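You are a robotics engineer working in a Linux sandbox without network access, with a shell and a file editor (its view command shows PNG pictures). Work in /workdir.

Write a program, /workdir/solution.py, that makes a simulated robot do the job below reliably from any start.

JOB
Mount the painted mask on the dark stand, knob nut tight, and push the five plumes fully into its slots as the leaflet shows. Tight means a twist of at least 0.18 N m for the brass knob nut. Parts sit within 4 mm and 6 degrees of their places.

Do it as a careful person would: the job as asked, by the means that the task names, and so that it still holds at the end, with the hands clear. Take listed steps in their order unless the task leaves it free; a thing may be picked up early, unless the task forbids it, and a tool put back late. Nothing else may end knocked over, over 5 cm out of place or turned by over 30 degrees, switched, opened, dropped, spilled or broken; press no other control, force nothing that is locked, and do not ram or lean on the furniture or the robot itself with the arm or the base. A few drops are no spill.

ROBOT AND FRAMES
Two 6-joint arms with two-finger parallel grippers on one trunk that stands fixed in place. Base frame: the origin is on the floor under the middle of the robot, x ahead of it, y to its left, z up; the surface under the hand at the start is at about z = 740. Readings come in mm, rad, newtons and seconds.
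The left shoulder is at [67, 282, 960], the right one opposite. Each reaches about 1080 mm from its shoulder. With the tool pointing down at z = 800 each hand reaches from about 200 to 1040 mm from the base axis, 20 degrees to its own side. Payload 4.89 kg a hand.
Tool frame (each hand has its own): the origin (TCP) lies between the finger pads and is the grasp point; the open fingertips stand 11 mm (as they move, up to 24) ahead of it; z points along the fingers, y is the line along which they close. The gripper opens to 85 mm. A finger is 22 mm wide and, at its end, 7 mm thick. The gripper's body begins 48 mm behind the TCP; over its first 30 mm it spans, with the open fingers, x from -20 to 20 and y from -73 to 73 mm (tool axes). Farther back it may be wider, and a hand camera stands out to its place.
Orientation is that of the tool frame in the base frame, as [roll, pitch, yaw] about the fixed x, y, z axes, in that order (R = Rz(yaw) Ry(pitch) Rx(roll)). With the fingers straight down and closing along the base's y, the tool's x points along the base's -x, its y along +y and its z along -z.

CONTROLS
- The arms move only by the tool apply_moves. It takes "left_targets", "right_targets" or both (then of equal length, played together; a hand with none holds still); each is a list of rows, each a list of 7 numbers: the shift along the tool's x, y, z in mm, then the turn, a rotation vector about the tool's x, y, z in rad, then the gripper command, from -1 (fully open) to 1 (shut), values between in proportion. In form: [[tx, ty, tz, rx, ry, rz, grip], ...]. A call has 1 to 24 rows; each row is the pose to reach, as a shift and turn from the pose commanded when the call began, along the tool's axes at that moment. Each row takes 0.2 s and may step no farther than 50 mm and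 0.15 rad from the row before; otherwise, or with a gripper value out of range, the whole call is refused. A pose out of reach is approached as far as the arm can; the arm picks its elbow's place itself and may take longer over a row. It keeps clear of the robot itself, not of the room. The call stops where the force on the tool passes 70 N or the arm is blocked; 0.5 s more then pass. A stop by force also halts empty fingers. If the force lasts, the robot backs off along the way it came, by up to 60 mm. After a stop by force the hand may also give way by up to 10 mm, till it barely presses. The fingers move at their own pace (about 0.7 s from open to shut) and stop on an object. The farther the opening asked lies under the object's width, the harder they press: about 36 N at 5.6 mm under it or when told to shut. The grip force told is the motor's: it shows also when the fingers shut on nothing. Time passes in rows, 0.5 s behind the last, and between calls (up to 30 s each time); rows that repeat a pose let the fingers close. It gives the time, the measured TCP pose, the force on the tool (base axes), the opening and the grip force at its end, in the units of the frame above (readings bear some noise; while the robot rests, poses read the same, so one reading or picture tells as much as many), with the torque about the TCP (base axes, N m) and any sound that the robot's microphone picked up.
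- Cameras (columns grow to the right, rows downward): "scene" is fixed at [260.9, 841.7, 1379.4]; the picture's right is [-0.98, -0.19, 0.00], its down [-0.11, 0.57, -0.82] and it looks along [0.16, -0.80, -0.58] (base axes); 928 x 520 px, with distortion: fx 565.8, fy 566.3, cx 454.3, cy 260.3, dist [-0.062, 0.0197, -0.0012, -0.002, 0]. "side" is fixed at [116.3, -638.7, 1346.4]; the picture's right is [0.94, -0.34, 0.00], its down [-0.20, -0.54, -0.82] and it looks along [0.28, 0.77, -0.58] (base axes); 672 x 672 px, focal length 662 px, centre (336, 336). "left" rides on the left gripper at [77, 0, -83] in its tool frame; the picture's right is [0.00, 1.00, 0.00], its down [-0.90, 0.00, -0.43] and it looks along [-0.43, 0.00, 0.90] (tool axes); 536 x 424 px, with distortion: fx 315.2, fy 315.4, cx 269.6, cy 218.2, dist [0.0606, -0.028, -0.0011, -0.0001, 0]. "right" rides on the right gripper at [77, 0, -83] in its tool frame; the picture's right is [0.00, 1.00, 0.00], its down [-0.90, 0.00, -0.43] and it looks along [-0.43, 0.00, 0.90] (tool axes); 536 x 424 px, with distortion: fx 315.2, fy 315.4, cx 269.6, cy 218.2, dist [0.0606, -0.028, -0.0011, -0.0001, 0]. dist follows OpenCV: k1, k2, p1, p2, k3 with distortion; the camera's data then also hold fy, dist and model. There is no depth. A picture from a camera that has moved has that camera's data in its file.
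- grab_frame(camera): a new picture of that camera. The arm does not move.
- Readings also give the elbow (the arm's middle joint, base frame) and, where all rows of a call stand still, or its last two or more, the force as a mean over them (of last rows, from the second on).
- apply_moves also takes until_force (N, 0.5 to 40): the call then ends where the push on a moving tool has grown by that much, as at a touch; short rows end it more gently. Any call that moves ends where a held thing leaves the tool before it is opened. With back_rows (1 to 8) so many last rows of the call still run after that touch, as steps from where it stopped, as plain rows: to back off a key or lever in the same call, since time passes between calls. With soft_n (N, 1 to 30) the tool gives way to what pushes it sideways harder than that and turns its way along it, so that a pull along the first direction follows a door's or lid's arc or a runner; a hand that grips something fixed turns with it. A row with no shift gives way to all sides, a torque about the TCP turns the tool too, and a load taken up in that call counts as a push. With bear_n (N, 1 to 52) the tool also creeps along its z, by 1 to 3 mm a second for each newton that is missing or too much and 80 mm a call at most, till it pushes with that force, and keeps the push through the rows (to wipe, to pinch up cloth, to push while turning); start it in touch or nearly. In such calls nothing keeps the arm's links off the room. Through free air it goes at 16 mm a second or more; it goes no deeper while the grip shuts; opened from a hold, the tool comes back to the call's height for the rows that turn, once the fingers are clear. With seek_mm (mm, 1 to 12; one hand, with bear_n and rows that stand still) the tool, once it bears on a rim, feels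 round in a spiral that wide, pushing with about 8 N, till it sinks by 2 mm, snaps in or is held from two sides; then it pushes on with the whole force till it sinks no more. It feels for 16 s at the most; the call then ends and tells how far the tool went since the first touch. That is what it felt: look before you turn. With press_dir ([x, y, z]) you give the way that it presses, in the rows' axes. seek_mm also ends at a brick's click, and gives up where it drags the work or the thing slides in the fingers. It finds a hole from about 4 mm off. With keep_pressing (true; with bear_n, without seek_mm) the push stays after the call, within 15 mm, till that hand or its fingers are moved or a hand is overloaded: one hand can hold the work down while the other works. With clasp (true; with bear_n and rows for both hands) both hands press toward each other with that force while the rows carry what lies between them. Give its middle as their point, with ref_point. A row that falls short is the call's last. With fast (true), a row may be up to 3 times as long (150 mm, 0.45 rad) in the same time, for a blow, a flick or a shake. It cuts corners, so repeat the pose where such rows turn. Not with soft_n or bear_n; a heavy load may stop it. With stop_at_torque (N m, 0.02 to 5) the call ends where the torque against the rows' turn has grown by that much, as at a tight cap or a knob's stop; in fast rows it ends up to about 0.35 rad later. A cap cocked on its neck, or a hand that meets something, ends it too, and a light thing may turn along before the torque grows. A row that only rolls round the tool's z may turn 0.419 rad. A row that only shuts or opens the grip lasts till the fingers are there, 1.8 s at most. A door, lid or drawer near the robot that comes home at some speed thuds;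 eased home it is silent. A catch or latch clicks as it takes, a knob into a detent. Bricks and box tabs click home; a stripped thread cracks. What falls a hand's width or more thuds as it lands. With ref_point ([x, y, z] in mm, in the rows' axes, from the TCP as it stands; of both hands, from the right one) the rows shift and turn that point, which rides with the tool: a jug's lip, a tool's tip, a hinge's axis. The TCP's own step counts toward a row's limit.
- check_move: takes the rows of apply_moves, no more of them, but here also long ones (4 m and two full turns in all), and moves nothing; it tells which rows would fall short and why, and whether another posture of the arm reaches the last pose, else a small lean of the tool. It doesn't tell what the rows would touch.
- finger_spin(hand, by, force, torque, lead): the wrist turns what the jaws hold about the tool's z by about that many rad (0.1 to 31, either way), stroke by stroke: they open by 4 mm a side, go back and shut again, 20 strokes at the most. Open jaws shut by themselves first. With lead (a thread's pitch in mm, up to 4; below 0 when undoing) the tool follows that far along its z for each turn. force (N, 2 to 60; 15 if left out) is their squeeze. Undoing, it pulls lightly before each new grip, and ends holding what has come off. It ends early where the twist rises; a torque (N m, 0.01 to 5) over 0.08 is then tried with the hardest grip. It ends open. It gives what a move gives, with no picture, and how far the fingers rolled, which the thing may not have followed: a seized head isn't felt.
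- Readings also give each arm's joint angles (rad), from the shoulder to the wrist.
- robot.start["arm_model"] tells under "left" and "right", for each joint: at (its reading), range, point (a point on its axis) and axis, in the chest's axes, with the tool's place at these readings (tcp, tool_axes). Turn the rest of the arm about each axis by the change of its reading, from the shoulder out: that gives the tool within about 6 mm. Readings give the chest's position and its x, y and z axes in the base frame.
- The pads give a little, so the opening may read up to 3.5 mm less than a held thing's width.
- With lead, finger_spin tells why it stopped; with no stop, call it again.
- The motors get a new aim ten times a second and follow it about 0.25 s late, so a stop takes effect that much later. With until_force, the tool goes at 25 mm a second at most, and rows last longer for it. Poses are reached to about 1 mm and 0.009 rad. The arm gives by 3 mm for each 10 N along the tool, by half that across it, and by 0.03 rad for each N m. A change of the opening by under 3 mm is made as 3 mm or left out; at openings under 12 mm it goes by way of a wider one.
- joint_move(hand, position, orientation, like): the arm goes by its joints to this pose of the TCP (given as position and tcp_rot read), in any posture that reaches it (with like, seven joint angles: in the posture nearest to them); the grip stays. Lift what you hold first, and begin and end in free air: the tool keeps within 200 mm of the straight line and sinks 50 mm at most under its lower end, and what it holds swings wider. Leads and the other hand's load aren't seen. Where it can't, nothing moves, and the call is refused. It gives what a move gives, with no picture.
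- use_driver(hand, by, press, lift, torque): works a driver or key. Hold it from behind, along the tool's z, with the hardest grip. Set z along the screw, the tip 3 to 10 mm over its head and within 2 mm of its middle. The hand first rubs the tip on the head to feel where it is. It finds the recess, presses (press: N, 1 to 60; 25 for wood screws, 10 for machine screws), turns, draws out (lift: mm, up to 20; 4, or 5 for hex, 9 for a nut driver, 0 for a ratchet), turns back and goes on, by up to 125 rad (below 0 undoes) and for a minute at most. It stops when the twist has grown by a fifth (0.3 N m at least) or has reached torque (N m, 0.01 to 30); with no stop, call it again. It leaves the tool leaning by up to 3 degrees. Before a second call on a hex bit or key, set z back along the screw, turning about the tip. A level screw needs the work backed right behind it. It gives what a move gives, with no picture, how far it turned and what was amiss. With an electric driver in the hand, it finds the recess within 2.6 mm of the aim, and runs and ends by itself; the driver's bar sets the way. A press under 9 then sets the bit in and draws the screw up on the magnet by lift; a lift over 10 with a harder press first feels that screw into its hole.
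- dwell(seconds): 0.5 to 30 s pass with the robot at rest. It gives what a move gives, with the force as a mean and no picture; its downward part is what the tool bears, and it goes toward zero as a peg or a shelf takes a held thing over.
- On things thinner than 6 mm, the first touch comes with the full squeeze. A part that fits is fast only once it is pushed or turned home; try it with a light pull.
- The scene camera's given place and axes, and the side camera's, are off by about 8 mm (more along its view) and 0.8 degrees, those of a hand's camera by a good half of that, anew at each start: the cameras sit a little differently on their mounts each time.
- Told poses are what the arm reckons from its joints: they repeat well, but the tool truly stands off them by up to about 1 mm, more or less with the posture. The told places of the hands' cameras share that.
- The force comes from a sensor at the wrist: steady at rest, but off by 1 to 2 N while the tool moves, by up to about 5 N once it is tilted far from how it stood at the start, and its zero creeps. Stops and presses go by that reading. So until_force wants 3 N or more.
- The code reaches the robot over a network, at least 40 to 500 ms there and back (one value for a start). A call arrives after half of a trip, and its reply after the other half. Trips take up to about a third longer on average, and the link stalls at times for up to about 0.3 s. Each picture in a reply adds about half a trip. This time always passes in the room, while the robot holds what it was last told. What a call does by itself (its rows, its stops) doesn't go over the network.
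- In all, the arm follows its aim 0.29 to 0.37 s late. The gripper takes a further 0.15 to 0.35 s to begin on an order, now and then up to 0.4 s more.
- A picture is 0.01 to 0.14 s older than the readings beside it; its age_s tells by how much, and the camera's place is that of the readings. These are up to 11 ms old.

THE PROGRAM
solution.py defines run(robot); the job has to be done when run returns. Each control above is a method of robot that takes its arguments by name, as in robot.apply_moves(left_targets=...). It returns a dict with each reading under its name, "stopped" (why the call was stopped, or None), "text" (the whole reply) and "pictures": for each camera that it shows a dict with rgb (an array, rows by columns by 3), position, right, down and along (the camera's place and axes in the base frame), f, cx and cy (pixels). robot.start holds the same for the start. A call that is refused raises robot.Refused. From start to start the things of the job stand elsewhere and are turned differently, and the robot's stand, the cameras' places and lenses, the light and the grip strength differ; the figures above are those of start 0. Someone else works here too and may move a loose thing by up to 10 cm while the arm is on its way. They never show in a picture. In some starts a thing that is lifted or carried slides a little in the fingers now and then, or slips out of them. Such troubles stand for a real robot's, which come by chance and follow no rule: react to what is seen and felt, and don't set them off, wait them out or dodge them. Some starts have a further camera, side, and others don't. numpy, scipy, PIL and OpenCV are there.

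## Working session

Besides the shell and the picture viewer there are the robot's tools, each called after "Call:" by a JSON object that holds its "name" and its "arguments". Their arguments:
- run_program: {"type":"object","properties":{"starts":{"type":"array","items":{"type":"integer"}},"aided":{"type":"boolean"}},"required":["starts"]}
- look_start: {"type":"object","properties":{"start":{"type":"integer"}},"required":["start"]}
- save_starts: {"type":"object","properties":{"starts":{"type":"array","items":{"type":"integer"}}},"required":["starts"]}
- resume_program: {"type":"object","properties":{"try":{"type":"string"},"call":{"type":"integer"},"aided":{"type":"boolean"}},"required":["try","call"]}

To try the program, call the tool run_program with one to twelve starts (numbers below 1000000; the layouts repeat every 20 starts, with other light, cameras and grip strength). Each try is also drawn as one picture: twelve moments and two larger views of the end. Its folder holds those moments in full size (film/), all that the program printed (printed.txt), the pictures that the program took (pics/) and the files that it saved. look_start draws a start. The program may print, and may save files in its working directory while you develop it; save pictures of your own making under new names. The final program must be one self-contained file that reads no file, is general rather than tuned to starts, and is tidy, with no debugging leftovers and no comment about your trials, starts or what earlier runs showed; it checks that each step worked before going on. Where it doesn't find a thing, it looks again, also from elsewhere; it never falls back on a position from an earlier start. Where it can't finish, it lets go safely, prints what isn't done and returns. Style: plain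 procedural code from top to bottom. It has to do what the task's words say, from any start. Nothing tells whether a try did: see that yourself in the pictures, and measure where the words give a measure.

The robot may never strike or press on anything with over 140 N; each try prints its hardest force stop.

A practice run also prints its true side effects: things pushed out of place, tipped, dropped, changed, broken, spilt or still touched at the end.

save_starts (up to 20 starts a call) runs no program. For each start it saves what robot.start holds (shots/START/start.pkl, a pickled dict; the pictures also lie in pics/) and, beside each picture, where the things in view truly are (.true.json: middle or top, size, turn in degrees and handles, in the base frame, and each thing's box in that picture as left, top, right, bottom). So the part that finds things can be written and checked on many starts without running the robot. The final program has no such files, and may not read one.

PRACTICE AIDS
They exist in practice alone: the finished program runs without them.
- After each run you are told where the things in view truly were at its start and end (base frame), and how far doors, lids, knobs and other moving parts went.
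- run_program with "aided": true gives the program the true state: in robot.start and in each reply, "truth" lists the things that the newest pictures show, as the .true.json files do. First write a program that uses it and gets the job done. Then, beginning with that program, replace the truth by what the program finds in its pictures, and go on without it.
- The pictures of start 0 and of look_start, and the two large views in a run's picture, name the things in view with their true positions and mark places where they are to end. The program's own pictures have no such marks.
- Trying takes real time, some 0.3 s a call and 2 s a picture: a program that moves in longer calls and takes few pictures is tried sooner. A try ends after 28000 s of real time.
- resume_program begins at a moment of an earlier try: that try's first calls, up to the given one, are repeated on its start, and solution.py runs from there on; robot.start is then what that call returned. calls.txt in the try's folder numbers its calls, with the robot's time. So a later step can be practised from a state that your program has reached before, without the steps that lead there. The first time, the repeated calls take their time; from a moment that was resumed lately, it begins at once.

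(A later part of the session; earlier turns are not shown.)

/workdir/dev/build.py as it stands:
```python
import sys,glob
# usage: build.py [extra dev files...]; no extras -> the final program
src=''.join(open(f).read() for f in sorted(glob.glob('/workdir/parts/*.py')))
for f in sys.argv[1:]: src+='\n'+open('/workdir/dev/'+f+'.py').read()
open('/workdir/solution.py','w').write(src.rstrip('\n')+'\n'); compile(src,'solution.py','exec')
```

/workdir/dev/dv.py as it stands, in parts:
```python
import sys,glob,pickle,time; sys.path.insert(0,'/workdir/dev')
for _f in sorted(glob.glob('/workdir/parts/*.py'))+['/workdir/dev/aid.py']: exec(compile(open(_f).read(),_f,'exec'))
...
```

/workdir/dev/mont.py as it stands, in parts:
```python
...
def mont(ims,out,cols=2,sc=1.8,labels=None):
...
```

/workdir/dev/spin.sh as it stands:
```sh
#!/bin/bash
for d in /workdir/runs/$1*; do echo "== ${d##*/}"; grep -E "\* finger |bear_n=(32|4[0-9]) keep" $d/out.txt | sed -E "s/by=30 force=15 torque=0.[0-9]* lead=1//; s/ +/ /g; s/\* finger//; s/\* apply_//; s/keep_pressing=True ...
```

Call:
{"name": "run_program", "arguments": {"starts": [103,104,109,117]}}

```text
start 103: the program ran to its end; ended at 1158 s after 505 calls; force stops 0; side effects: none; picture: runs/021_start103/film.png
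truly, at the start (base frame, mm): dark mask stand middle [494.0, 188.0, 821.0], turned 85.0 degrees; painted festival mask middle [439.0, 453.0, 818.0], turned -88.0 degrees; yellow plume middle [402.0, -170.0, 754.0], turned -120.0 degrees; pink plume middle [355.0, -78.0, 753.0], turned -33.0 degrees; purple plume middle [370.0, 76.0, 753.0], turned -159.0 degrees; pink plume middle [315.0, 239.0, 753.0], turned 31.0 degrees; yellow plume middle [339.0, -20.0, 754.0], turned 119.0 degrees; brass knob nut middle [309.0, 428.0, 758.0], turned 78.0 degrees; plume project board middle [449.0, 218.0, 744.0], turned -88.0 degrees; plume holder middle [448.0, -37.0, 762.0], turned -88.0 degrees; pale mask rest middle [454.0, 454.0, 801.0], turned -88.0 degrees; plume leaflet middle [775.0, 140.0, 873.0], turned -86.0 degrees
truly, at the end (base frame, mm): dark mask stand middle [496.0, 190.0, 821.0], turned 87.0 degrees; painted festival mask middle [465.0, 192.0, 850.0], turned -94.0 degrees; yellow plume middle [445.0, 131.0, 906.0], turned 86.0 degrees; pink plume middle [447.0, 158.0, 931.0], turned 85.0 degrees; purple plume middle [450.0, 193.0, 944.0], turned 84.0 degrees; pink plume middle [452.0, 230.0, 931.0], turned -94.0 degrees; yellow plume middle [455.0, 256.0, 906.0], turned 87.0 degrees; brass knob nut middle [496.0, 190.0, 890.0], turned 79.0 degrees; pale mask rest middle [455.0, 454.0, 801.0], turned -88.0 degrees; purple ribbon reel middle [465.0, -550.0, 748.0], turned -90.0 degrees; blue gem packet middle [370.0, -545.0, 748.0], turned -84.0 degrees

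start 104: the program ran to its end; ended at 1307 s after 513 calls; force stops 0; side effects: none; picture: runs/021_start104/film.png
truly, at the start (base frame, mm): dark mask stand middle [483.0, 186.0, 821.0], turned -88.0 degrees; painted festival mask middle [438.0, 419.0, 818.0], turned -88.0 degrees; yellow plume middle [345.0, 157.0, 754.0], turned -6.0 degrees; pink plume middle [397.0, 77.0, 753.0], turned -74.0 degrees; purple plume middle [320.0, 55.0, 753.0], turned -122.0 degrees; pink plume middle [345.0, 137.0, 754.0], turned -75.0 degrees; yellow plume middle [403.0, -270.0, 745.0], turned 31.0 degrees; brass knob nut middle [315.0, 320.0, 758.0], turned 148.0 degrees; pale mask rest middle [453.0, 420.0, 801.0], turned -88.0 degrees; plume project board middle [448.0, 184.0, 744.0], turned -88.0 degrees; plume holder middle [448.0, -71.0, 762.0], turned -88.0 degrees; plume leaflet middle [765.0, 96.0, 873.0], turned -88.0 degrees
truly, at the end (base frame, mm): dark mask stand middle [485.0, 187.0, 821.0], turned -88.0 degrees; painted festival mask middle [453.0, 186.0, 850.0], turned -89.0 degrees; yellow plume middle [437.0, 248.0, 906.0], turned -87.0 degrees; pink plume middle [439.0, 150.0, 931.0], turned -88.0 degrees; purple plume middle [438.0, 186.0, 944.0], turned 92.0 degrees; pink plume middle [438.0, 222.0, 931.0], turned 91.0 degrees; yellow plume middle [440.0, 123.0, 906.0], turned -90.0 degrees; brass knob nut middle [485.0, 187.0, 890.0], turned 162.0 degrees; purple ribbon reel middle [465.0, -550.0, 748.0], turned -90.0 degrees; blue gem packet middle [370.0, -545.0, 748.0], turned -84.0 degrees; pale mask rest middle [454.0, 420.0, 801.0], turned -88.0 degrees
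Trouble: the nut is not where it was.

start 109: the program ran to its end; ended at 1386 s after 571 calls; force stops 0; side effects: none; picture: runs/021_start109/film.png
truly, at the start (base frame, mm): dark mask stand middle [289.0, 160.0, 821.0], turned -68.0 degrees; painted festival mask middle [386.0, 399.0, 818.0], turned -91.0 degrees; yellow plume middle [317.0, -191.0, 753.0], turned 1.0 degrees; pink plume middle [316.0, -72.0, 754.0], turned -168.0 degrees; purple plume middle [501.0, -266.0, 744.0], turned 90.0 degrees; pink plume middle [405.0, 125.0, 753.0], turned -24.0 degrees; yellow plume middle [303.0, -95.0, 754.0], turned -180.0 degrees; brass knob nut middle [291.0, 441.0, 758.0], turned -16.0 degrees; plume leaflet middle [690.0, 85.0, 873.0], turned -90.0 degrees; plume project board middle [384.0, 164.0, 744.0], turned -91.0 degrees; plume holder middle [371.0, -90.0, 762.0], turned -91.0 degrees; purple ribbon reel middle [415.0, -600.0, 748.0], turned -90.0 degrees
truly, at the end (base frame, mm): dark mask stand middle [361.0, 214.0, 821.0], turned -68.0 degrees; painted festival mask middle [349.0, 243.0, 850.0], turned -158.0 degrees; yellow plume middle [402.0, 280.0, 906.0], turned 21.0 degrees; pink plume middle [310.0, 244.0, 931.0], turned -159.0 degrees; purple plume middle [343.0, 257.0, 944.0], turned -158.0 degrees; pink plume middle [377.0, 270.0, 931.0], turned -160.0 degrees; yellow plume middle [286.0, 234.0, 906.0], turned 21.0 degrees; brass knob nut middle [361.0, 214.0, 890.0], turned 4.0 degrees; purple ribbon reel middle [415.0, -600.0, 748.0], turned -90.0 degrees; pale mask rest middle [402.0, 400.0, 801.0], turned -91.0 degrees; blue gem packet middle [320.0, -595.0, 748.0], turned -84.0 degrees
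Trouble: the stand is not where it was.

start 117: the program ran to its end; ended at 1487 s after 589 calls; force stops 0; side effects: none; picture: runs/021_start117/film.png
truly, at the start (base frame, mm): dark mask stand middle [402.0, 54.0, 821.0], turned 57.0 degrees; painted festival mask middle [408.0, 317.0, 818.0], turned -91.0 degrees; yellow plume middle [399.0, -303.0, 769.0], turned 6.0 degrees; pink plume middle [299.0, -223.0, 753.0], turned -164.0 degrees; purple plume middle [299.0, -124.0, 763.0], turned -43.0 degrees; pink plume middle [289.0, -73.0, 753.0], turned -61.0 degrees; yellow plume middle [229.0, 4.0, 748.0], turned -168.0 degrees; brass knob nut middle [255.0, 132.0, 758.0], turned 133.0 degrees; plume leaflet middle [731.0, 134.0, 873.0], turned -97.0 degrees; pale mask rest middle [423.0, 317.0, 801.0], turned -91.0 degrees; plume project board middle [404.0, 82.0, 744.0], turned -91.0 degrees; purple ribbon reel middle [415.0, -650.0, 748.0], turned -90.0 degrees; plume holder middle [389.0, -173.0, 762.0], turned -91.0 degrees
truly, at the end (base frame, mm): dark mask stand middle [403.0, 56.0, 821.0], turned 58.0 degrees; painted festival mask middle [377.0, 74.0, 850.0], turned -125.0 degrees; yellow plume middle [329.0, 32.0, 906.0], turned -127.0 degrees; pink plume middle [344.0, 53.0, 931.0], turned -125.0 degrees; purple plume middle [365.0, 83.0, 944.0], turned -125.0 degrees; pink plume middle [386.0, 113.0, 931.0], turned 57.0 degrees; yellow plume middle [401.0, 134.0, 906.0], turned 56.0 degrees; brass knob nut middle [403.0, 56.0, 890.0], turned 107.0 degrees; purple ribbon reel middle [415.0, -650.0, 748.0], turned -90.0 degrees; blue gem packet middle [320.0, -645.0, 748.0], turned -84.0 degrees; pale mask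 rest middle [424.0, 318.0, 801.0], turned -91.0 degrees
Trouble: the mask slipped out of the fingers.
Trouble: the fingers find no room round the yellow plume 1.
Trouble: the fingers find no room round the yellow plume 1.
Trouble: the fingers find no room round the yellow plume 1.
```

View /workdir/runs/021_start109/film.png

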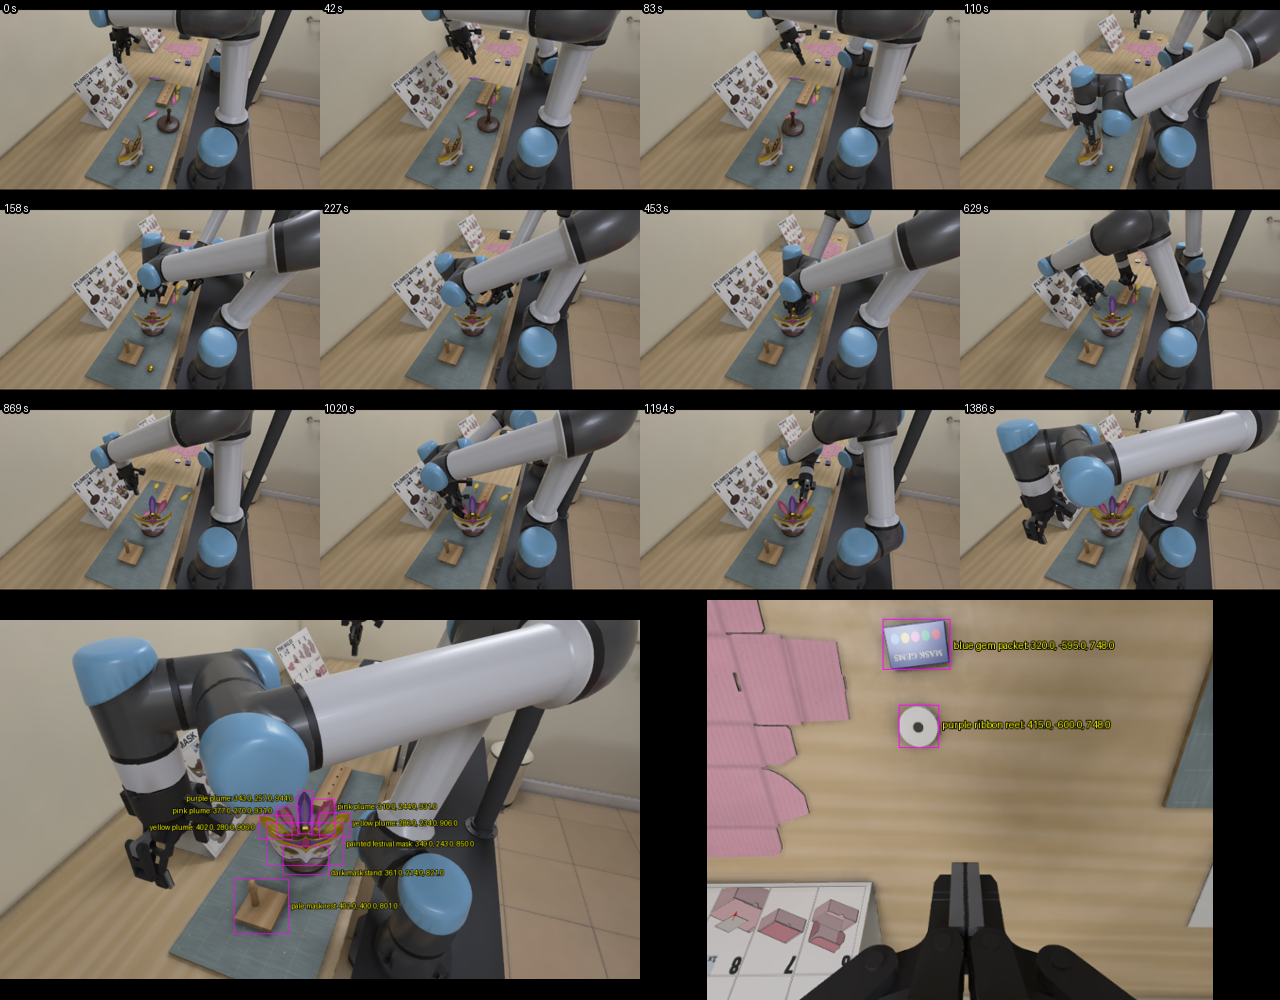

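```bash
cd /workdir && ls runs/021_start109 && ls runs/021_start109/pics | tail -5 && grep -n "finger_spin" runs/021_start1*/calls.txt | cut -c1-330
```

```text
calls.txt
film
film.png
pics
printed.txt
solution.py
615_left.png
619_left.json
619_left.png
623_left.json
623_left.png
runs/021_start103/calls.txt:125:125 315.0 s finger_spin
runs/021_start103/calls.txt:127:127 378.9 s finger_spin
runs/021_start103/calls.txt:129:129 414.5 s finger_spin
runs/021_start104/calls.txt:143:143 371.7 s finger_spin
runs/021_start104/calls.txt:145:145 437.2 s finger_spin
runs/021_start104/calls.txt:147:147 488.4 s finger_spin
runs/021_start109/calls.txt:136:136 349.8 s finger_spin
runs/021_start109/calls.txt:138:138 416.1 s finger_spin
runs/021_start109/calls.txt:140:140 452.6 s finger_spin
runs/021_start117/calls.txt:192:192 478.4 s finger_spin
runs/021_start117/calls.txt:194:194 544.1 s finger_spin
runs/021_start117/calls.txt:196:196 581.7 s finger_spin
```

```bash
cd /workdir && ls runs/021_start109/pics/*.png | head -40 | xargs -n1 basename | tr '\n' ' '; cat dev/mont.py
```

```text
000_left.png 000_right.png 000_scene.png 000_side.png 002_left.png 004_left.png 007_left.png 009_left.png 012_right.png 014_right.png 016_right.png 019_right.png 022_right.png 024_right.png 026_right.png 029_right.png 031_left.png 033_left.png 038_left.png 042_left.png 045_left.png 047_left.png 054_left.png 056_left.png 059_left.png 062_left.png 066_left.png 068_left.png 072_left.png 075_left.png 077_left.png 081_left.png 089_left.png 093_right.png 097_right.png 105_left.png 110_left.png 112_left.png 117_left.png 119_left.png import sys,cv2,numpy as np,pickle
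def mont(ims,out,cols=2,sc=1.8,labels=None):
    ims=[cv2.resize(i,None,fx=sc,fy=sc,interpolation=cv2.INTER_CUBIC if sc>1 else cv2.INTER_AREA) for i in ims]
    H=max(i.shape[0] for i in ims); W=max(i.shape[1] for i in ims)
    rows=(len(ims)+cols-1)//cols
    c=np.zeros((rows*H,cols*W,3),np.uint8)
    for k,i in enumerate(ims):
        if i.ndim==2: i=cv2.cvtColor(i,cv2.COLOR_GRAY2BGR)
        y,x=k//cols*H,k%cols*W
        c[y:y+i.shape[0],x:x+i.shape[1]]=i
        if labels: cv2.putText(c,str(labels[k]),(x+5,y+18),0,0.55,(0,0,255),1,cv2.LINE_AA)
    cv2.imwrite(out,c)
if __name__=='__main__':
    L=pickle.load(open(sys.argv[1]+'/log.pkl','rb'))
    idx=eval(sys.argv[2])
    if isinstance(idx,str): idx=[i for i,p in enumerate(L) if p['name'].startswith(idx)]
    mont([L[i]['rgb'][:,:,::-1] for i in idx],'dev/v.png',int(sys.argv[3]),float(sys.argv[4]),[f"{i} {L[i]['name']}" for i in idx])
```

```bash
cd /workdir && cat > dev/pv.py <<'EOF'
# pv.py RUNDIR "slice or list of prefixes" cols scale
import sys,glob,cv2,os
sys.path.insert(0,'/workdir/dev'); from mont import mont
ims=[];lab=[]
for run in sys.argv[1].split(','):
    fs=sorted(glob.glob('/workdir/runs/'+run.replace('_','_start')+'/pics/*.png'),key=lambda f:int(os.path.basename(f).split('_')[0]))
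    sel=eval('fs['+sys.argv[2]+']') if ':' in sys.argv[2] else [f for f in fs if int(os.path.basename(f).split('_')[0]) in eval(sys.argv[2])]
    ims+=[cv2.imread(f) for f in sel]; lab+=[run+' '+os.path.basename(f)[:-4] for f in sel]
mont(ims,'/workdir/dev/v.png',int(sys.argv[3]),float(sys.argv[4]),lab)
EOF
python3 dev/pv.py 021_109 "[62,66,68,93,97,105]" 3 0.9
```

```text
(no output)
```

View /workdir/dev/v.png

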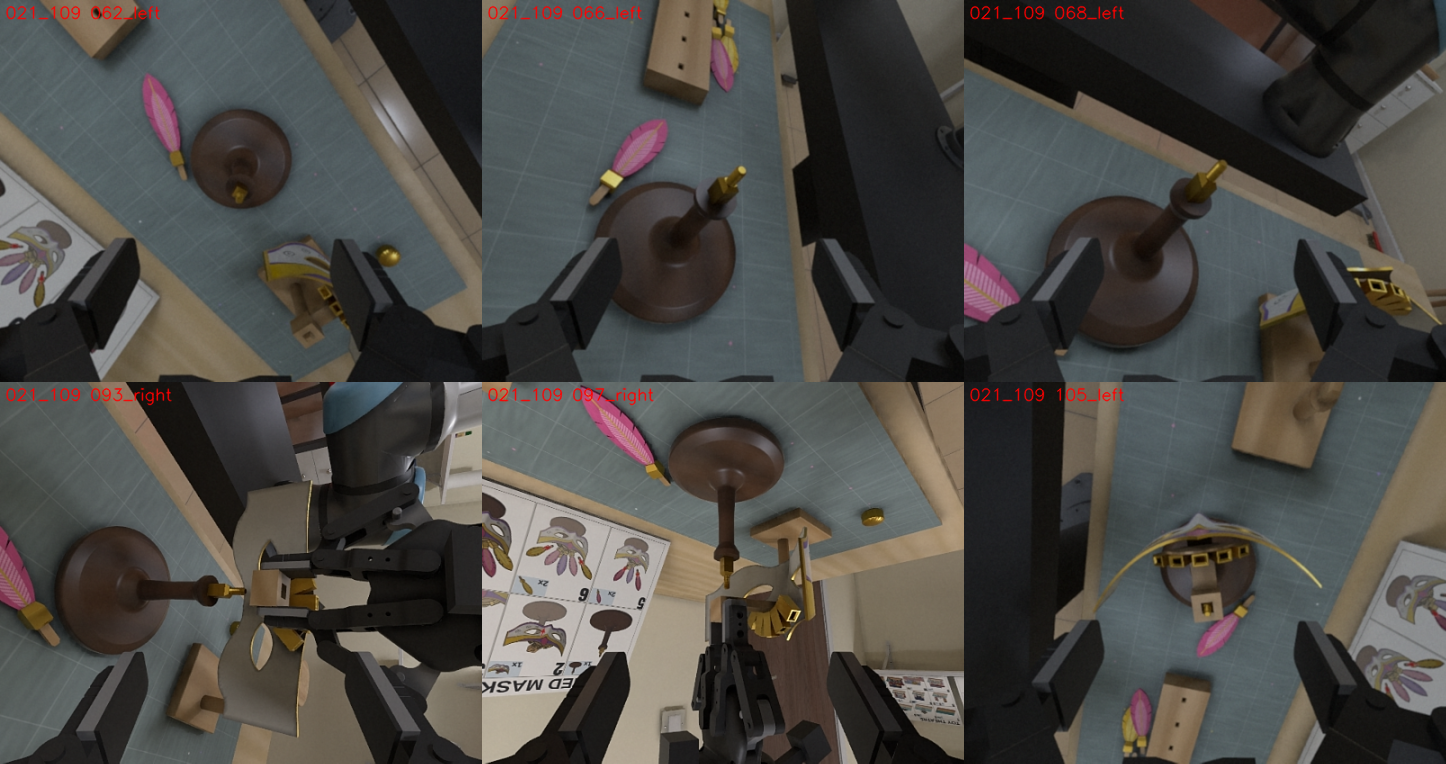

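```bash
cd /workdir && python3 dev/pv.py 021_103,021_104,021_109,021_117 "-3:-1" 4 0.8
```

```text
(no output)
```

View /workdir/dev/v.png

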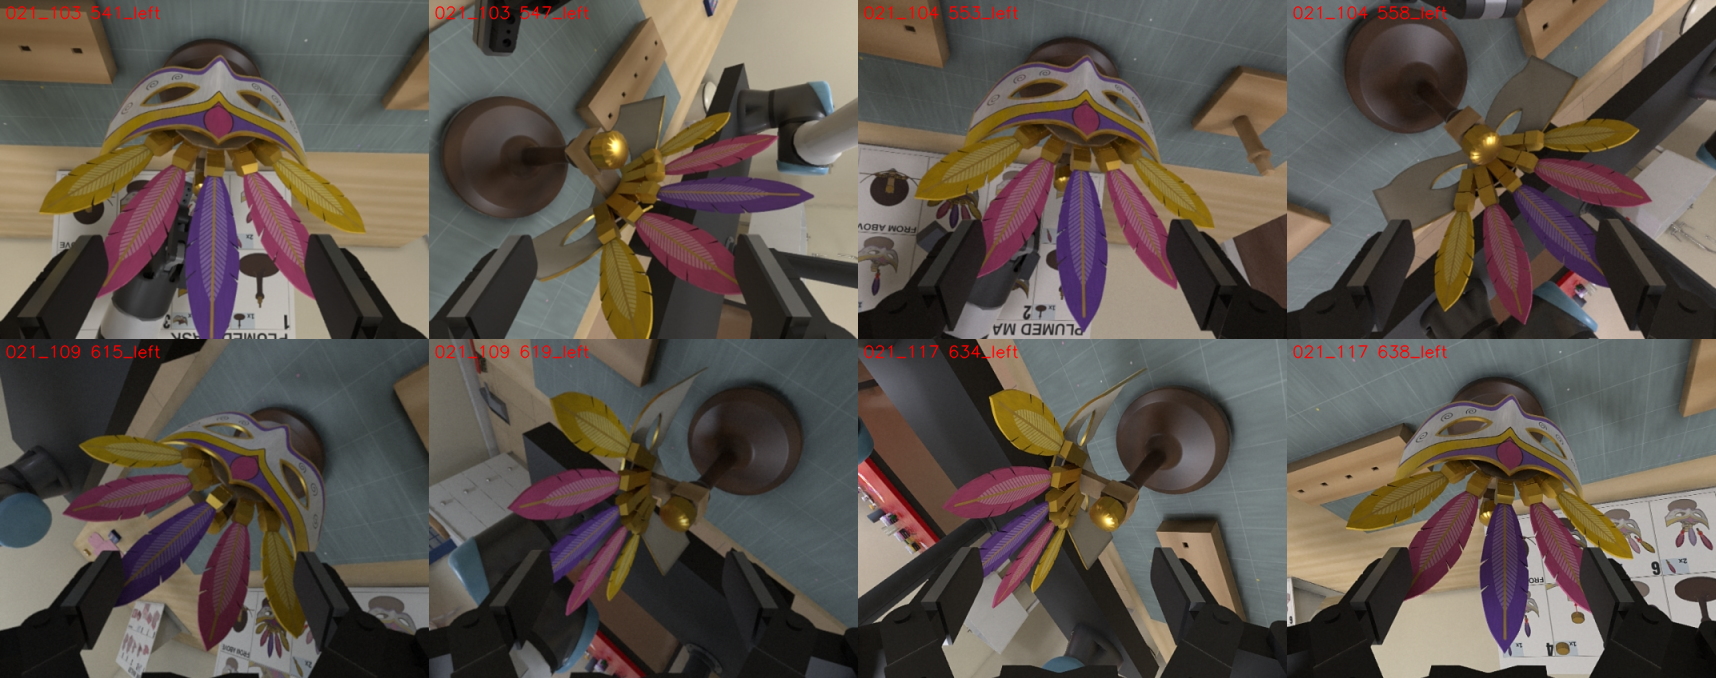

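```bash
cd /workdir && cp solution.py data/solution_021.py && bash dev/spin.sh 016 | cut -c1-260 | head -40; grep -h "finger" runs/016_start77/out.txt | cut -c1-600 | head -4
```

```text
== 016_start65
c121  right bear_n=32  483.8 73.1 788.3 F -2.0 -9.8 29.7 w 0.0 ;c123  left 449.2 110.1 910.1 w 41.9 18.151 7;c125  left 448.9 110.9 908.3 w 41.9 15.708 6;c127  left 448.3 111.1 909.7 w 41.9 TIGHT 4.067 5;
== 016_start72
c122  right bear_n=32  561.6 125.7 788.3 F -4.1 -14.3 29.0 w 0.0 ;c124  left 538.1 172.9 909.9 w 42.0 18.5 7;c126  left 537.5 172.6 909.4 w 42.0 15.708 6;c128  left 537.6 173.5 908.7 w 41.6 TIGHT 3.229 4;
== 016_start74
c129  right bear_n=32  553.5 9.9 787.5 F -7.2 -9.1 33.5 w 0.0 ;c131  left 531.7 57.9 911.1 w 42.0 18.151 7;c133  left 530.8 58.1 909.0 w 42.0 15.708 6;c135  left 530.9 59.8 910.2 w 42.0 7.295 7;c137  left 530.6 59.4 911.3 w 42.4 9.826 10;c139  left 530.0 60.5 
== 016_start75
c132  right bear_n=32  299.6 103.1 795.0 F -0.5 -13.4 29.9 w 0.0 ;c134  left 286.0 147.0 911.2 w 42.0 18.5 7;c136  left 287.5 148.4 907.7 w 42.0 15.708 6;c138  left 287.2 147.5 910.5 w 42.0 TIGHT 3.351 4;
== 016_start76
c133  right bear_n=32  463.2 88.3 795.1 F -4.0 -12.1 30.6 w 0.0 ;c135  left 437.5 125.4 910.1 w 41.9 18.326 7;c137  left 437.4 126.2 907.7 w 41.9 15.708 6;c139  left 437.3 125.9 910.5 w 41.9 TIGHT 4.049 4;
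== 016_start77
c306  right bear_n=32  426.8 9.2 788.1 F -3.3 -13.4 31.4 w 0.0 ;c308  left 404.9 55.5 911.6 w 42.0 18.326 7;c310  left 403.6 56.3 908.5 w 42.0 15.708 6;c312  left 404.1 57.6 910.7 w 42.4 TIGHT 3.997 5;
== 016_start78
c120  right bear_n=32  313.8 140.8 794.7 F -4.4 -13.2 29.5 w 0.0 ;c122  left 300.4 183.9 911.6 w 41.9 18.151 7;c124  left 300.5 184.9 907.1 w 41.9 15.708 6;c126  left 299.1 186.3 908.0 w 41.9 TIGHT 6.44 7;
== 016_start79
c121  right bear_n=32  710.7 125.0 788.8 F -6.0 -10.9 31.4 w 0.0 ;c123  left 687.0 171.1 910.3 w 42.0 18.5 7;c125  left 687.8 171.9 908.1 w 42.0 15.708 6;c127  left 688.0 172.5 909.4 w 41.5 TIGHT 3.159 4;
 114 c55   lose mask slipped out of the fingers (439.3 316.8 874.4 h-1.3 t0.9) pic 22
 114 c55 !!! Trouble: the mask slipped out of the fingers.
 243 c119 !!! Trouble: the fingers met something on their way to the mask.
 270 c130 !!! Trouble: the fingers met something on their way to the mask.
```

Call:
{"name": "run_program", "arguments": {"starts": [100,101,102,105,106,107,108,110]}}

```text
start 100: the program ran to its end; ended at 1478 s after 569 calls; force stops 0; side effects: none; picture: runs/022_start100/film.png
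truly, at the start (base frame, mm): dark mask stand middle [439.0, 160.0, 821.0], turned -90.0 degrees; painted festival mask middle [402.0, 395.0, 818.0], turned -90.0 degrees; yellow plume middle [291.0, 66.0, 754.0], turned -4.0 degrees; pink plume middle [308.0, -277.0, 744.0], turned 93.0 degrees; purple plume middle [339.0, 63.0, 753.0], turned -84.0 degrees; pink plume middle [326.0, 141.0, 753.0], turned -123.0 degrees; yellow plume middle [343.0, -134.0, 754.0], turned -3.0 degrees; brass knob nut middle [359.0, 261.0, 758.0], turned -2.0 degrees; pale mask rest middle [417.0, 395.0, 801.0], turned -90.0 degrees; plume holder middle [395.0, -95.0, 762.0], turned -90.0 degrees; plume leaflet middle [727.0, 164.0, 873.0], turned -92.0 degrees; plume project board middle [404.0, 160.0, 744.0], turned -90.0 degrees
truly, at the end (base frame, mm): dark mask stand middle [440.0, 162.0, 821.0], turned -89.0 degrees; painted festival mask middle [409.0, 162.0, 850.0], turned -90.0 degrees; yellow plume middle [394.0, 224.0, 906.0], turned 90.0 degrees; pink plume middle [394.0, 126.0, 931.0], turned 90.0 degrees; purple plume middle [394.0, 162.0, 944.0], turned 89.0 degrees; pink plume middle [394.0, 198.0, 931.0], turned -90.0 degrees; yellow plume middle [394.0, 99.0, 906.0], turned -92.0 degrees; brass knob nut middle [440.0, 162.0, 890.0], turned -3.0 degrees; purple ribbon reel middle [415.0, -600.0, 748.0], turned -90.0 degrees; pale mask rest middle [418.0, 396.0, 801.0], turned -90.0 degrees; blue gem packet middle [320.0, -595.0, 748.0], turned -84.0 degrees

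start 101: the program ran to its end; ended at 1324 s after 534 calls; force stops 0; side effects: none; picture: runs/022_start101/film.png
truly, at the start (base frame, mm): dark mask stand middle [482.0, 130.0, 821.0], turned 50.0 degrees; painted festival mask middle [484.0, 371.0, 818.0], turned -88.0 degrees; yellow plume middle [345.0, 84.0, 750.0], turned 61.0 degrees; pink plume middle [577.0, 20.0, 753.0], turned -29.0 degrees; purple plume middle [554.0, 73.0, 753.0], turned -29.0 degrees; pink plume middle [579.0, -127.0, 753.0], turned 151.0 degrees; yellow plume middle [429.0, -141.0, 754.0], turned -31.0 degrees; brass knob nut middle [347.0, 256.0, 758.0], turned 57.0 degrees; plume holder middle [496.0, -119.0, 762.0], turned -88.0 degrees; plume leaflet middle [807.0, 222.0, 873.0], turned -95.0 degrees; pale mask rest middle [500.0, 372.0, 801.0], turned -88.0 degrees; plume project board middle [495.0, 136.0, 744.0], turned -88.0 degrees
truly, at the end (base frame, mm): dark mask stand middle [484.0, 131.0, 821.0], turned 48.0 degrees; painted festival mask middle [461.0, 153.0, 850.0], turned -132.0 degrees; yellow plume middle [492.0, 209.0, 906.0], turned 48.0 degrees; pink plume middle [474.0, 190.0, 931.0], turned 47.0 degrees; purple plume middle [450.0, 163.0, 944.0], turned 48.0 degrees; pink plume middle [425.0, 136.0, 931.0], turned -133.0 degrees; yellow plume middle [408.0, 117.0, 906.0], turned 47.0 degrees; brass knob nut middle [484.0, 131.0, 890.0], turned 107.0 degrees; blue gem packet middle [420.0, -595.0, 748.0], turned -84.0 degrees; purple ribbon reel middle [515.0, -600.0, 748.0], turned -90.0 degrees; pale mask rest middle [501.0, 373.0, 801.0], turned -87.0 degrees
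Trouble: the nut is not where it was.

start 102: the program ran to its end; ended at 1191 s after 490 calls; force stops 0; side effects: none; picture: runs/022_start102/film.png
truly, at the start (base frame, mm): dark mask stand middle [417.0, 177.0, 821.0], turned -108.0 degrees; painted festival mask middle [456.0, 453.0, 818.0], turned -92.0 degrees; yellow plume middle [404.0, -3.0, 776.0], turned 120.0 degrees; pink plume middle [373.0, -102.0, 753.0], turned -177.0 degrees; purple plume middle [345.0, -161.0, 752.0], turned 41.0 degrees; pink plume middle [520.0, -101.0, 763.0], turned -142.0 degrees; yellow plume middle [331.0, -58.0, 754.0], turned -34.0 degrees; brass knob nut middle [389.0, 301.0, 758.0], turned 156.0 degrees; plume leaflet middle [754.0, 141.0, 873.0], turned -86.0 degrees; plume project board middle [448.0, 218.0, 744.0], turned -92.0 degrees; pale mask rest middle [472.0, 452.0, 801.0], turned -92.0 degrees; plume holder middle [427.0, -36.0, 762.0], turned -92.0 degrees; purple ribbon reel middle [465.0, -550.0, 748.0], turned -90.0 degrees
truly, at the end (base frame, mm): dark mask stand middle [418.0, 179.0, 821.0], turned -107.0 degrees; painted festival mask middle [388.0, 189.0, 850.0], turned -108.0 degrees; yellow plume middle [393.0, 253.0, 906.0], turned 73.0 degrees; pink plume middle [363.0, 159.0, 931.0], turned 71.0 degrees; purple plume middle [374.0, 193.0, 944.0], turned 73.0 degrees; pink plume middle [385.0, 228.0, 931.0], turned -107.0 degrees; yellow plume middle [355.0, 133.0, 906.0], turned -108.0 degrees; brass knob nut middle [418.0, 179.0, 890.0], turned 144.0 degrees; purple ribbon reel middle [465.0, -550.0, 748.0], turned -90.0 degrees; pale mask rest middle [473.0, 453.0, 801.0], turned -93.0 degrees;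 blue gem packet middle [370.0, -545.0, 748.0], turned -84.0 degrees

start 105: the program ran to its end; ended at 1325 s after 510 calls; force stops 0; side effects: none; picture: runs/022_start105/film.png
truly, at the start (base frame, mm): dark mask stand middle [449.0, 108.0, 821.0], turned 22.0 degrees; painted festival mask middle [459.0, 350.0, 818.0], turned -91.0 degrees; yellow plume middle [297.0, 151.0, 750.0], turned 65.0 degrees; pink plume middle [352.0, -131.0, 753.0], turned -134.0 degrees; purple plume middle [301.0, 3.0, 750.0], turned 45.0 degrees; pink plume middle [375.0, -255.0, 752.0], turned 6.0 degrees; yellow plume middle [322.0, -43.0, 754.0], turned -152.0 degrees; brass knob nut middle [405.0, 227.0, 758.0], turned 71.0 degrees; plume holder middle [441.0, -140.0, 762.0], turned -91.0 degrees; plume leaflet middle [766.0, 90.0, 873.0], turned -95.0 degrees; pale mask rest middle [475.0, 349.0, 801.0], turned -91.0 degrees; plume project board middle [456.0, 115.0, 744.0], turned -91.0 degrees
truly, at the end (base frame, mm): dark mask stand middle [450.0, 107.0, 821.0], turned 20.0 degrees; painted festival mask middle [420.0, 97.0, 850.0], turned -71.0 degrees; yellow plume middle [387.0, 152.0, 906.0], turned 109.0 degrees; pink plume middle [394.0, 126.0, 931.0], turned -71.0 degrees; purple plume middle [406.0, 92.0, 944.0], turned -70.0 degrees; pink plume middle [418.0, 58.0, 931.0], turned 108.0 degrees; yellow plume middle [426.0, 33.0, 906.0], turned 107.0 degrees; brass knob nut middle [450.0, 107.0, 890.0], turned 99.0 degrees; purple ribbon reel middle [465.0, -600.0, 748.0], turned -90.0 degrees; blue gem packet middle [370.0, -595.0, 748.0], turned -84.0 degrees; pale mask rest middle [476.0, 351.0, 801.0], turned -91.0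 degrees

start 106: the program ran to its end; ended at 1367 s after 535 calls; force stops 0; side effects: none; picture: runs/022_start106/film.png
truly, at the start (base frame, mm): dark mask stand middle [378.0, 107.0, 821.0], turned -37.0 degrees; painted festival mask middle [453.0, 356.0, 818.0], turned -90.0 degrees; yellow plume middle [407.0, -66.0, 762.0], turned -93.0 degrees; pink plume middle [359.0, -164.0, 753.0], turned 2.0 degrees; purple plume middle [386.0, -15.0, 753.0], turned 131.0 degrees; pink plume middle [332.0, -85.0, 753.0], turned 109.0 degrees; yellow plume middle [548.0, -57.0, 754.0], turned -58.0 degrees; brass knob nut middle [300.0, 269.0, 758.0], turned 146.0 degrees; plume leaflet middle [764.0, 232.0, 873.0], turned -87.0 degrees; plume project board middle [456.0, 121.0, 744.0], turned -90.0 degrees; pale mask rest middle [468.0, 356.0, 801.0], turned -90.0 degrees; plume holder middle [447.0, -134.0, 762.0], turned -90.0 degrees
truly, at the end (base frame, mm): dark mask stand middle [379.0, 108.0, 821.0], turned -37.0 degrees; painted festival mask middle [355.0, 128.0, 850.0], turned -128.0 degrees; yellow plume middle [304.0, 89.0, 906.0], turned 51.0 degrees; pink plume middle [320.0, 109.0, 931.0], turned 51.0 degrees; purple plume middle [343.0, 137.0, 944.0], turned -128.0 degrees; pink plume middle [365.0, 166.0, 931.0], turned -128.0 degrees; yellow plume middle [382.0, 186.0, 906.0], turned -129.0 degrees; brass knob nut middle [379.0, 108.0, 890.0], turned 119.0 degrees; purple ribbon reel middle [465.0, -600.0, 748.0], turned -90.0 degrees; blue gem packet middle [370.0, -595.0, 748.0], turned -84.0 degrees; pale mask rest middle [469.0, 357.0, 801.0], turned -90.0 degrees

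start 107: the program ran to its end; ended at 1557 s after 568 calls; force stops 0; side effects: none; picture: runs/022_start107/film.png
truly, at the start (base frame, mm): dark mask stand middle [429.0, 60.0, 821.0], turned -92.0 degrees; painted festival mask middle [399.0, 296.0, 818.0], turned -92.0 degrees; yellow plume middle [322.0, 36.0, 754.0], turned 45.0 degrees; pink plume middle [299.0, -232.0, 753.0], turned 36.0 degrees; purple plume middle [378.0, -404.0, 744.0], turned 58.0 degrees; pink plume middle [336.0, -16.0, 753.0], turned -114.0 degrees; yellow plume middle [245.0, -21.0, 752.0], turned -129.0 degrees; brass knob nut middle [340.0, 373.0, 758.0], turned -8.0 degrees; plume leaflet middle [714.0, 108.0, 873.0], turned -86.0 degrees; pale mask rest middle [414.0, 296.0, 801.0], turned -92.0 degrees; plume project board middle [394.0, 61.0, 744.0], turned -92.0 degrees; plume holder middle [377.0, -193.0, 762.0], turned -92.0 degrees
truly, at the end (base frame, mm): dark mask stand middle [430.0, 61.0, 821.0], turned -91.0 degrees; painted festival mask middle [399.0, 62.0, 850.0], turned -92.0 degrees; yellow plume middle [386.0, 125.0, 906.0], turned 89.0 degrees; pink plume middle [382.0, 27.0, 931.0], turned 88.0 degrees; purple plume middle [384.0, 63.0, 944.0], turned 88.0 degrees; pink plume middle [385.0, 99.0, 931.0], turned -91.0 degrees; yellow plume middle [382.0, 1.0, 906.0], turned -93.0 degrees; brass knob nut middle [430.0, 61.0, 890.0], turned 81.0 degrees; purple ribbon reel middle [415.0, -700.0, 748.0], turned -90.0 degrees; blue gem packet middle [320.0, -695.0, 748.0], turned -84.0 degrees; pale mask rest middle [415.0, 297.0, 801.0], turned -91.0 degrees
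Trouble: the nut slipped out of the fingers.

start 108: the program ran to its end; ended at 1366 s after 528 calls; force stops 0; side effects: none; picture: runs/022_start108/film.png
truly, at the start (base frame, mm): dark mask stand middle [481.0, 168.0, 821.0], turned -172.0 degrees; painted festival mask middle [484.0, 416.0, 818.0], turned -88.0 degrees; yellow plume middle [428.0, -85.0, 754.0], turned -145.0 degrees; pink plume middle [509.0, -207.0, 753.0], turned -87.0 degrees; purple plume middle [449.0, -92.0, 770.0], turned -35.0 degrees; pink plume middle [517.0, 69.0, 753.0], turned -93.0 degrees; yellow plume middle [345.0, 80.0, 750.0], turned 47.0 degrees; brass knob nut middle [494.0, 298.0, 758.0], turned 73.0 degrees; pale mask rest middle [499.0, 417.0, 801.0], turned -88.0 degrees; plume holder middle [496.0, -74.0, 762.0], turned -88.0 degrees; plume leaflet middle [818.0, 76.0, 873.0], turned -88.0 degrees; plume project board middle [495.0, 182.0, 744.0], turned -88.0 degrees
truly, at the end (base frame, mm): dark mask stand middle [483.0, 170.0, 821.0], turned -171.0 degrees; painted festival mask middle [452.0, 166.0, 850.0], turned -83.0 degrees; yellow plume middle [444.0, 102.0, 906.0], turned 96.0 degrees; pink plume middle [441.0, 128.0, 931.0], turned -82.0 degrees; purple plume middle [437.0, 164.0, 944.0], turned 97.0 degrees; pink plume middle [432.0, 200.0, 931.0], turned 97.0 degrees; yellow plume middle [429.0, 226.0, 906.0], turned -83.0 degrees; brass knob nut middle [483.0, 170.0, 890.0], turned 91.0 degrees; blue gem packet middle [420.0, -595.0, 748.0], turned -84.0 degrees; purple ribbon reel middle [515.0, -600.0, 748.0], turned -90.0 degrees; pale mask rest middle [500.0, 418.0, 801.0], turned -88.0 degrees

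start 110: the program ran to its end; ended at 1561 s after 598 calls; force stops 0; side effects: none; picture: runs/022_start110/film.png
truly, at the start (base frame, mm): dark mask stand middle [472.0, 134.0, 821.0], turned -89.0 degrees; painted festival mask middle [430.0, 368.0, 818.0], turned -89.0 degrees; yellow plume middle [371.0, 118.0, 754.0], turned -46.0 degrees; pink plume middle [344.0, -59.0, 753.0], turned -21.0 degrees; purple plume middle [353.0, -162.0, 753.0], turned 153.0 degrees; pink plume middle [293.0, -43.0, 753.0], turned 9.0 degrees; yellow plume middle [485.0, -137.0, 754.0], turned 173.0 degrees; brass knob nut middle [342.0, 193.0, 758.0], turned -124.0 degrees; plume holder middle [432.0, -122.0, 762.0], turned -89.0 degrees; pale mask rest middle [446.0, 369.0, 801.0], turned -89.0 degrees; plume project board middle [437.0, 134.0, 744.0], turned -89.0 degrees; plume leaflet middle [775.0, 140.0, 873.0], turned -75.0 degrees
truly, at the end (base frame, mm): dark mask stand middle [472.0, 136.0, 821.0], turned -88.0 degrees; painted festival mask middle [441.0, 136.0, 850.0], turned -90.0 degrees; yellow plume middle [426.0, 199.0, 906.0], turned 91.0 degrees; pink plume middle [426.0, 100.0, 931.0], turned 91.0 degrees; purple plume middle [426.0, 136.0, 944.0], turned 90.0 degrees; pink plume middle [426.0, 172.0, 931.0], turned -90.0 degrees; yellow plume middle [426.0, 74.0, 906.0], turned 89.0 degrees; brass knob nut middle [472.0, 136.0, 890.0], turned -116.0 degrees; purple ribbon reel middle [465.0, -600.0, 748.0], turned -90.0 degrees; blue gem packet middle [370.0, -595.0, 748.0], turned -84.0 degrees; pale mask rest middle [447.0, 370.0, 801.0], turned -89.0 degrees
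```

```bash
cd /workdir && python3 dev/build.py hook && cat dev/res.py && df -h /workdir | tail -1 && du -sh runs
```

```text
# res.py RUN CALL STEPS [extra dev file] : builds a practice program that goes on from a logged moment for so many steps
import sys,pickle,base64,os
run,call,steps=sys.argv[1].replace('_','_start'),int(sys.argv[2]),int(sys.argv[3])
S=pickle.load(open(f'/workdir/runs/{run}/snap.pkl','rb'))[call]
open('/workdir/dev/_res.py','w').write(f'''
import base64 as _64
_wake=wake_up; _todo=still_to_do; _N=[]
def wake_up(robot):
    _wake(robot); s,t=_pk.loads(_64.b64decode({base64.b64encode(pickle.dumps(S))!r})); state.update(s); things.update(t); note(robot.start); _Spy.calls={call}; _N.append(len(_todo()))
def still_to_do():
    t=_todo(); return t if len(t)>_N[0]-{steps} else []
''')
os.system('python3 /workdir/dev/build.py hook _res '+' '.join(sys.argv[4:]))
/dev/vda        252G  5.1G   77G   7% /
3.5G	runs
```

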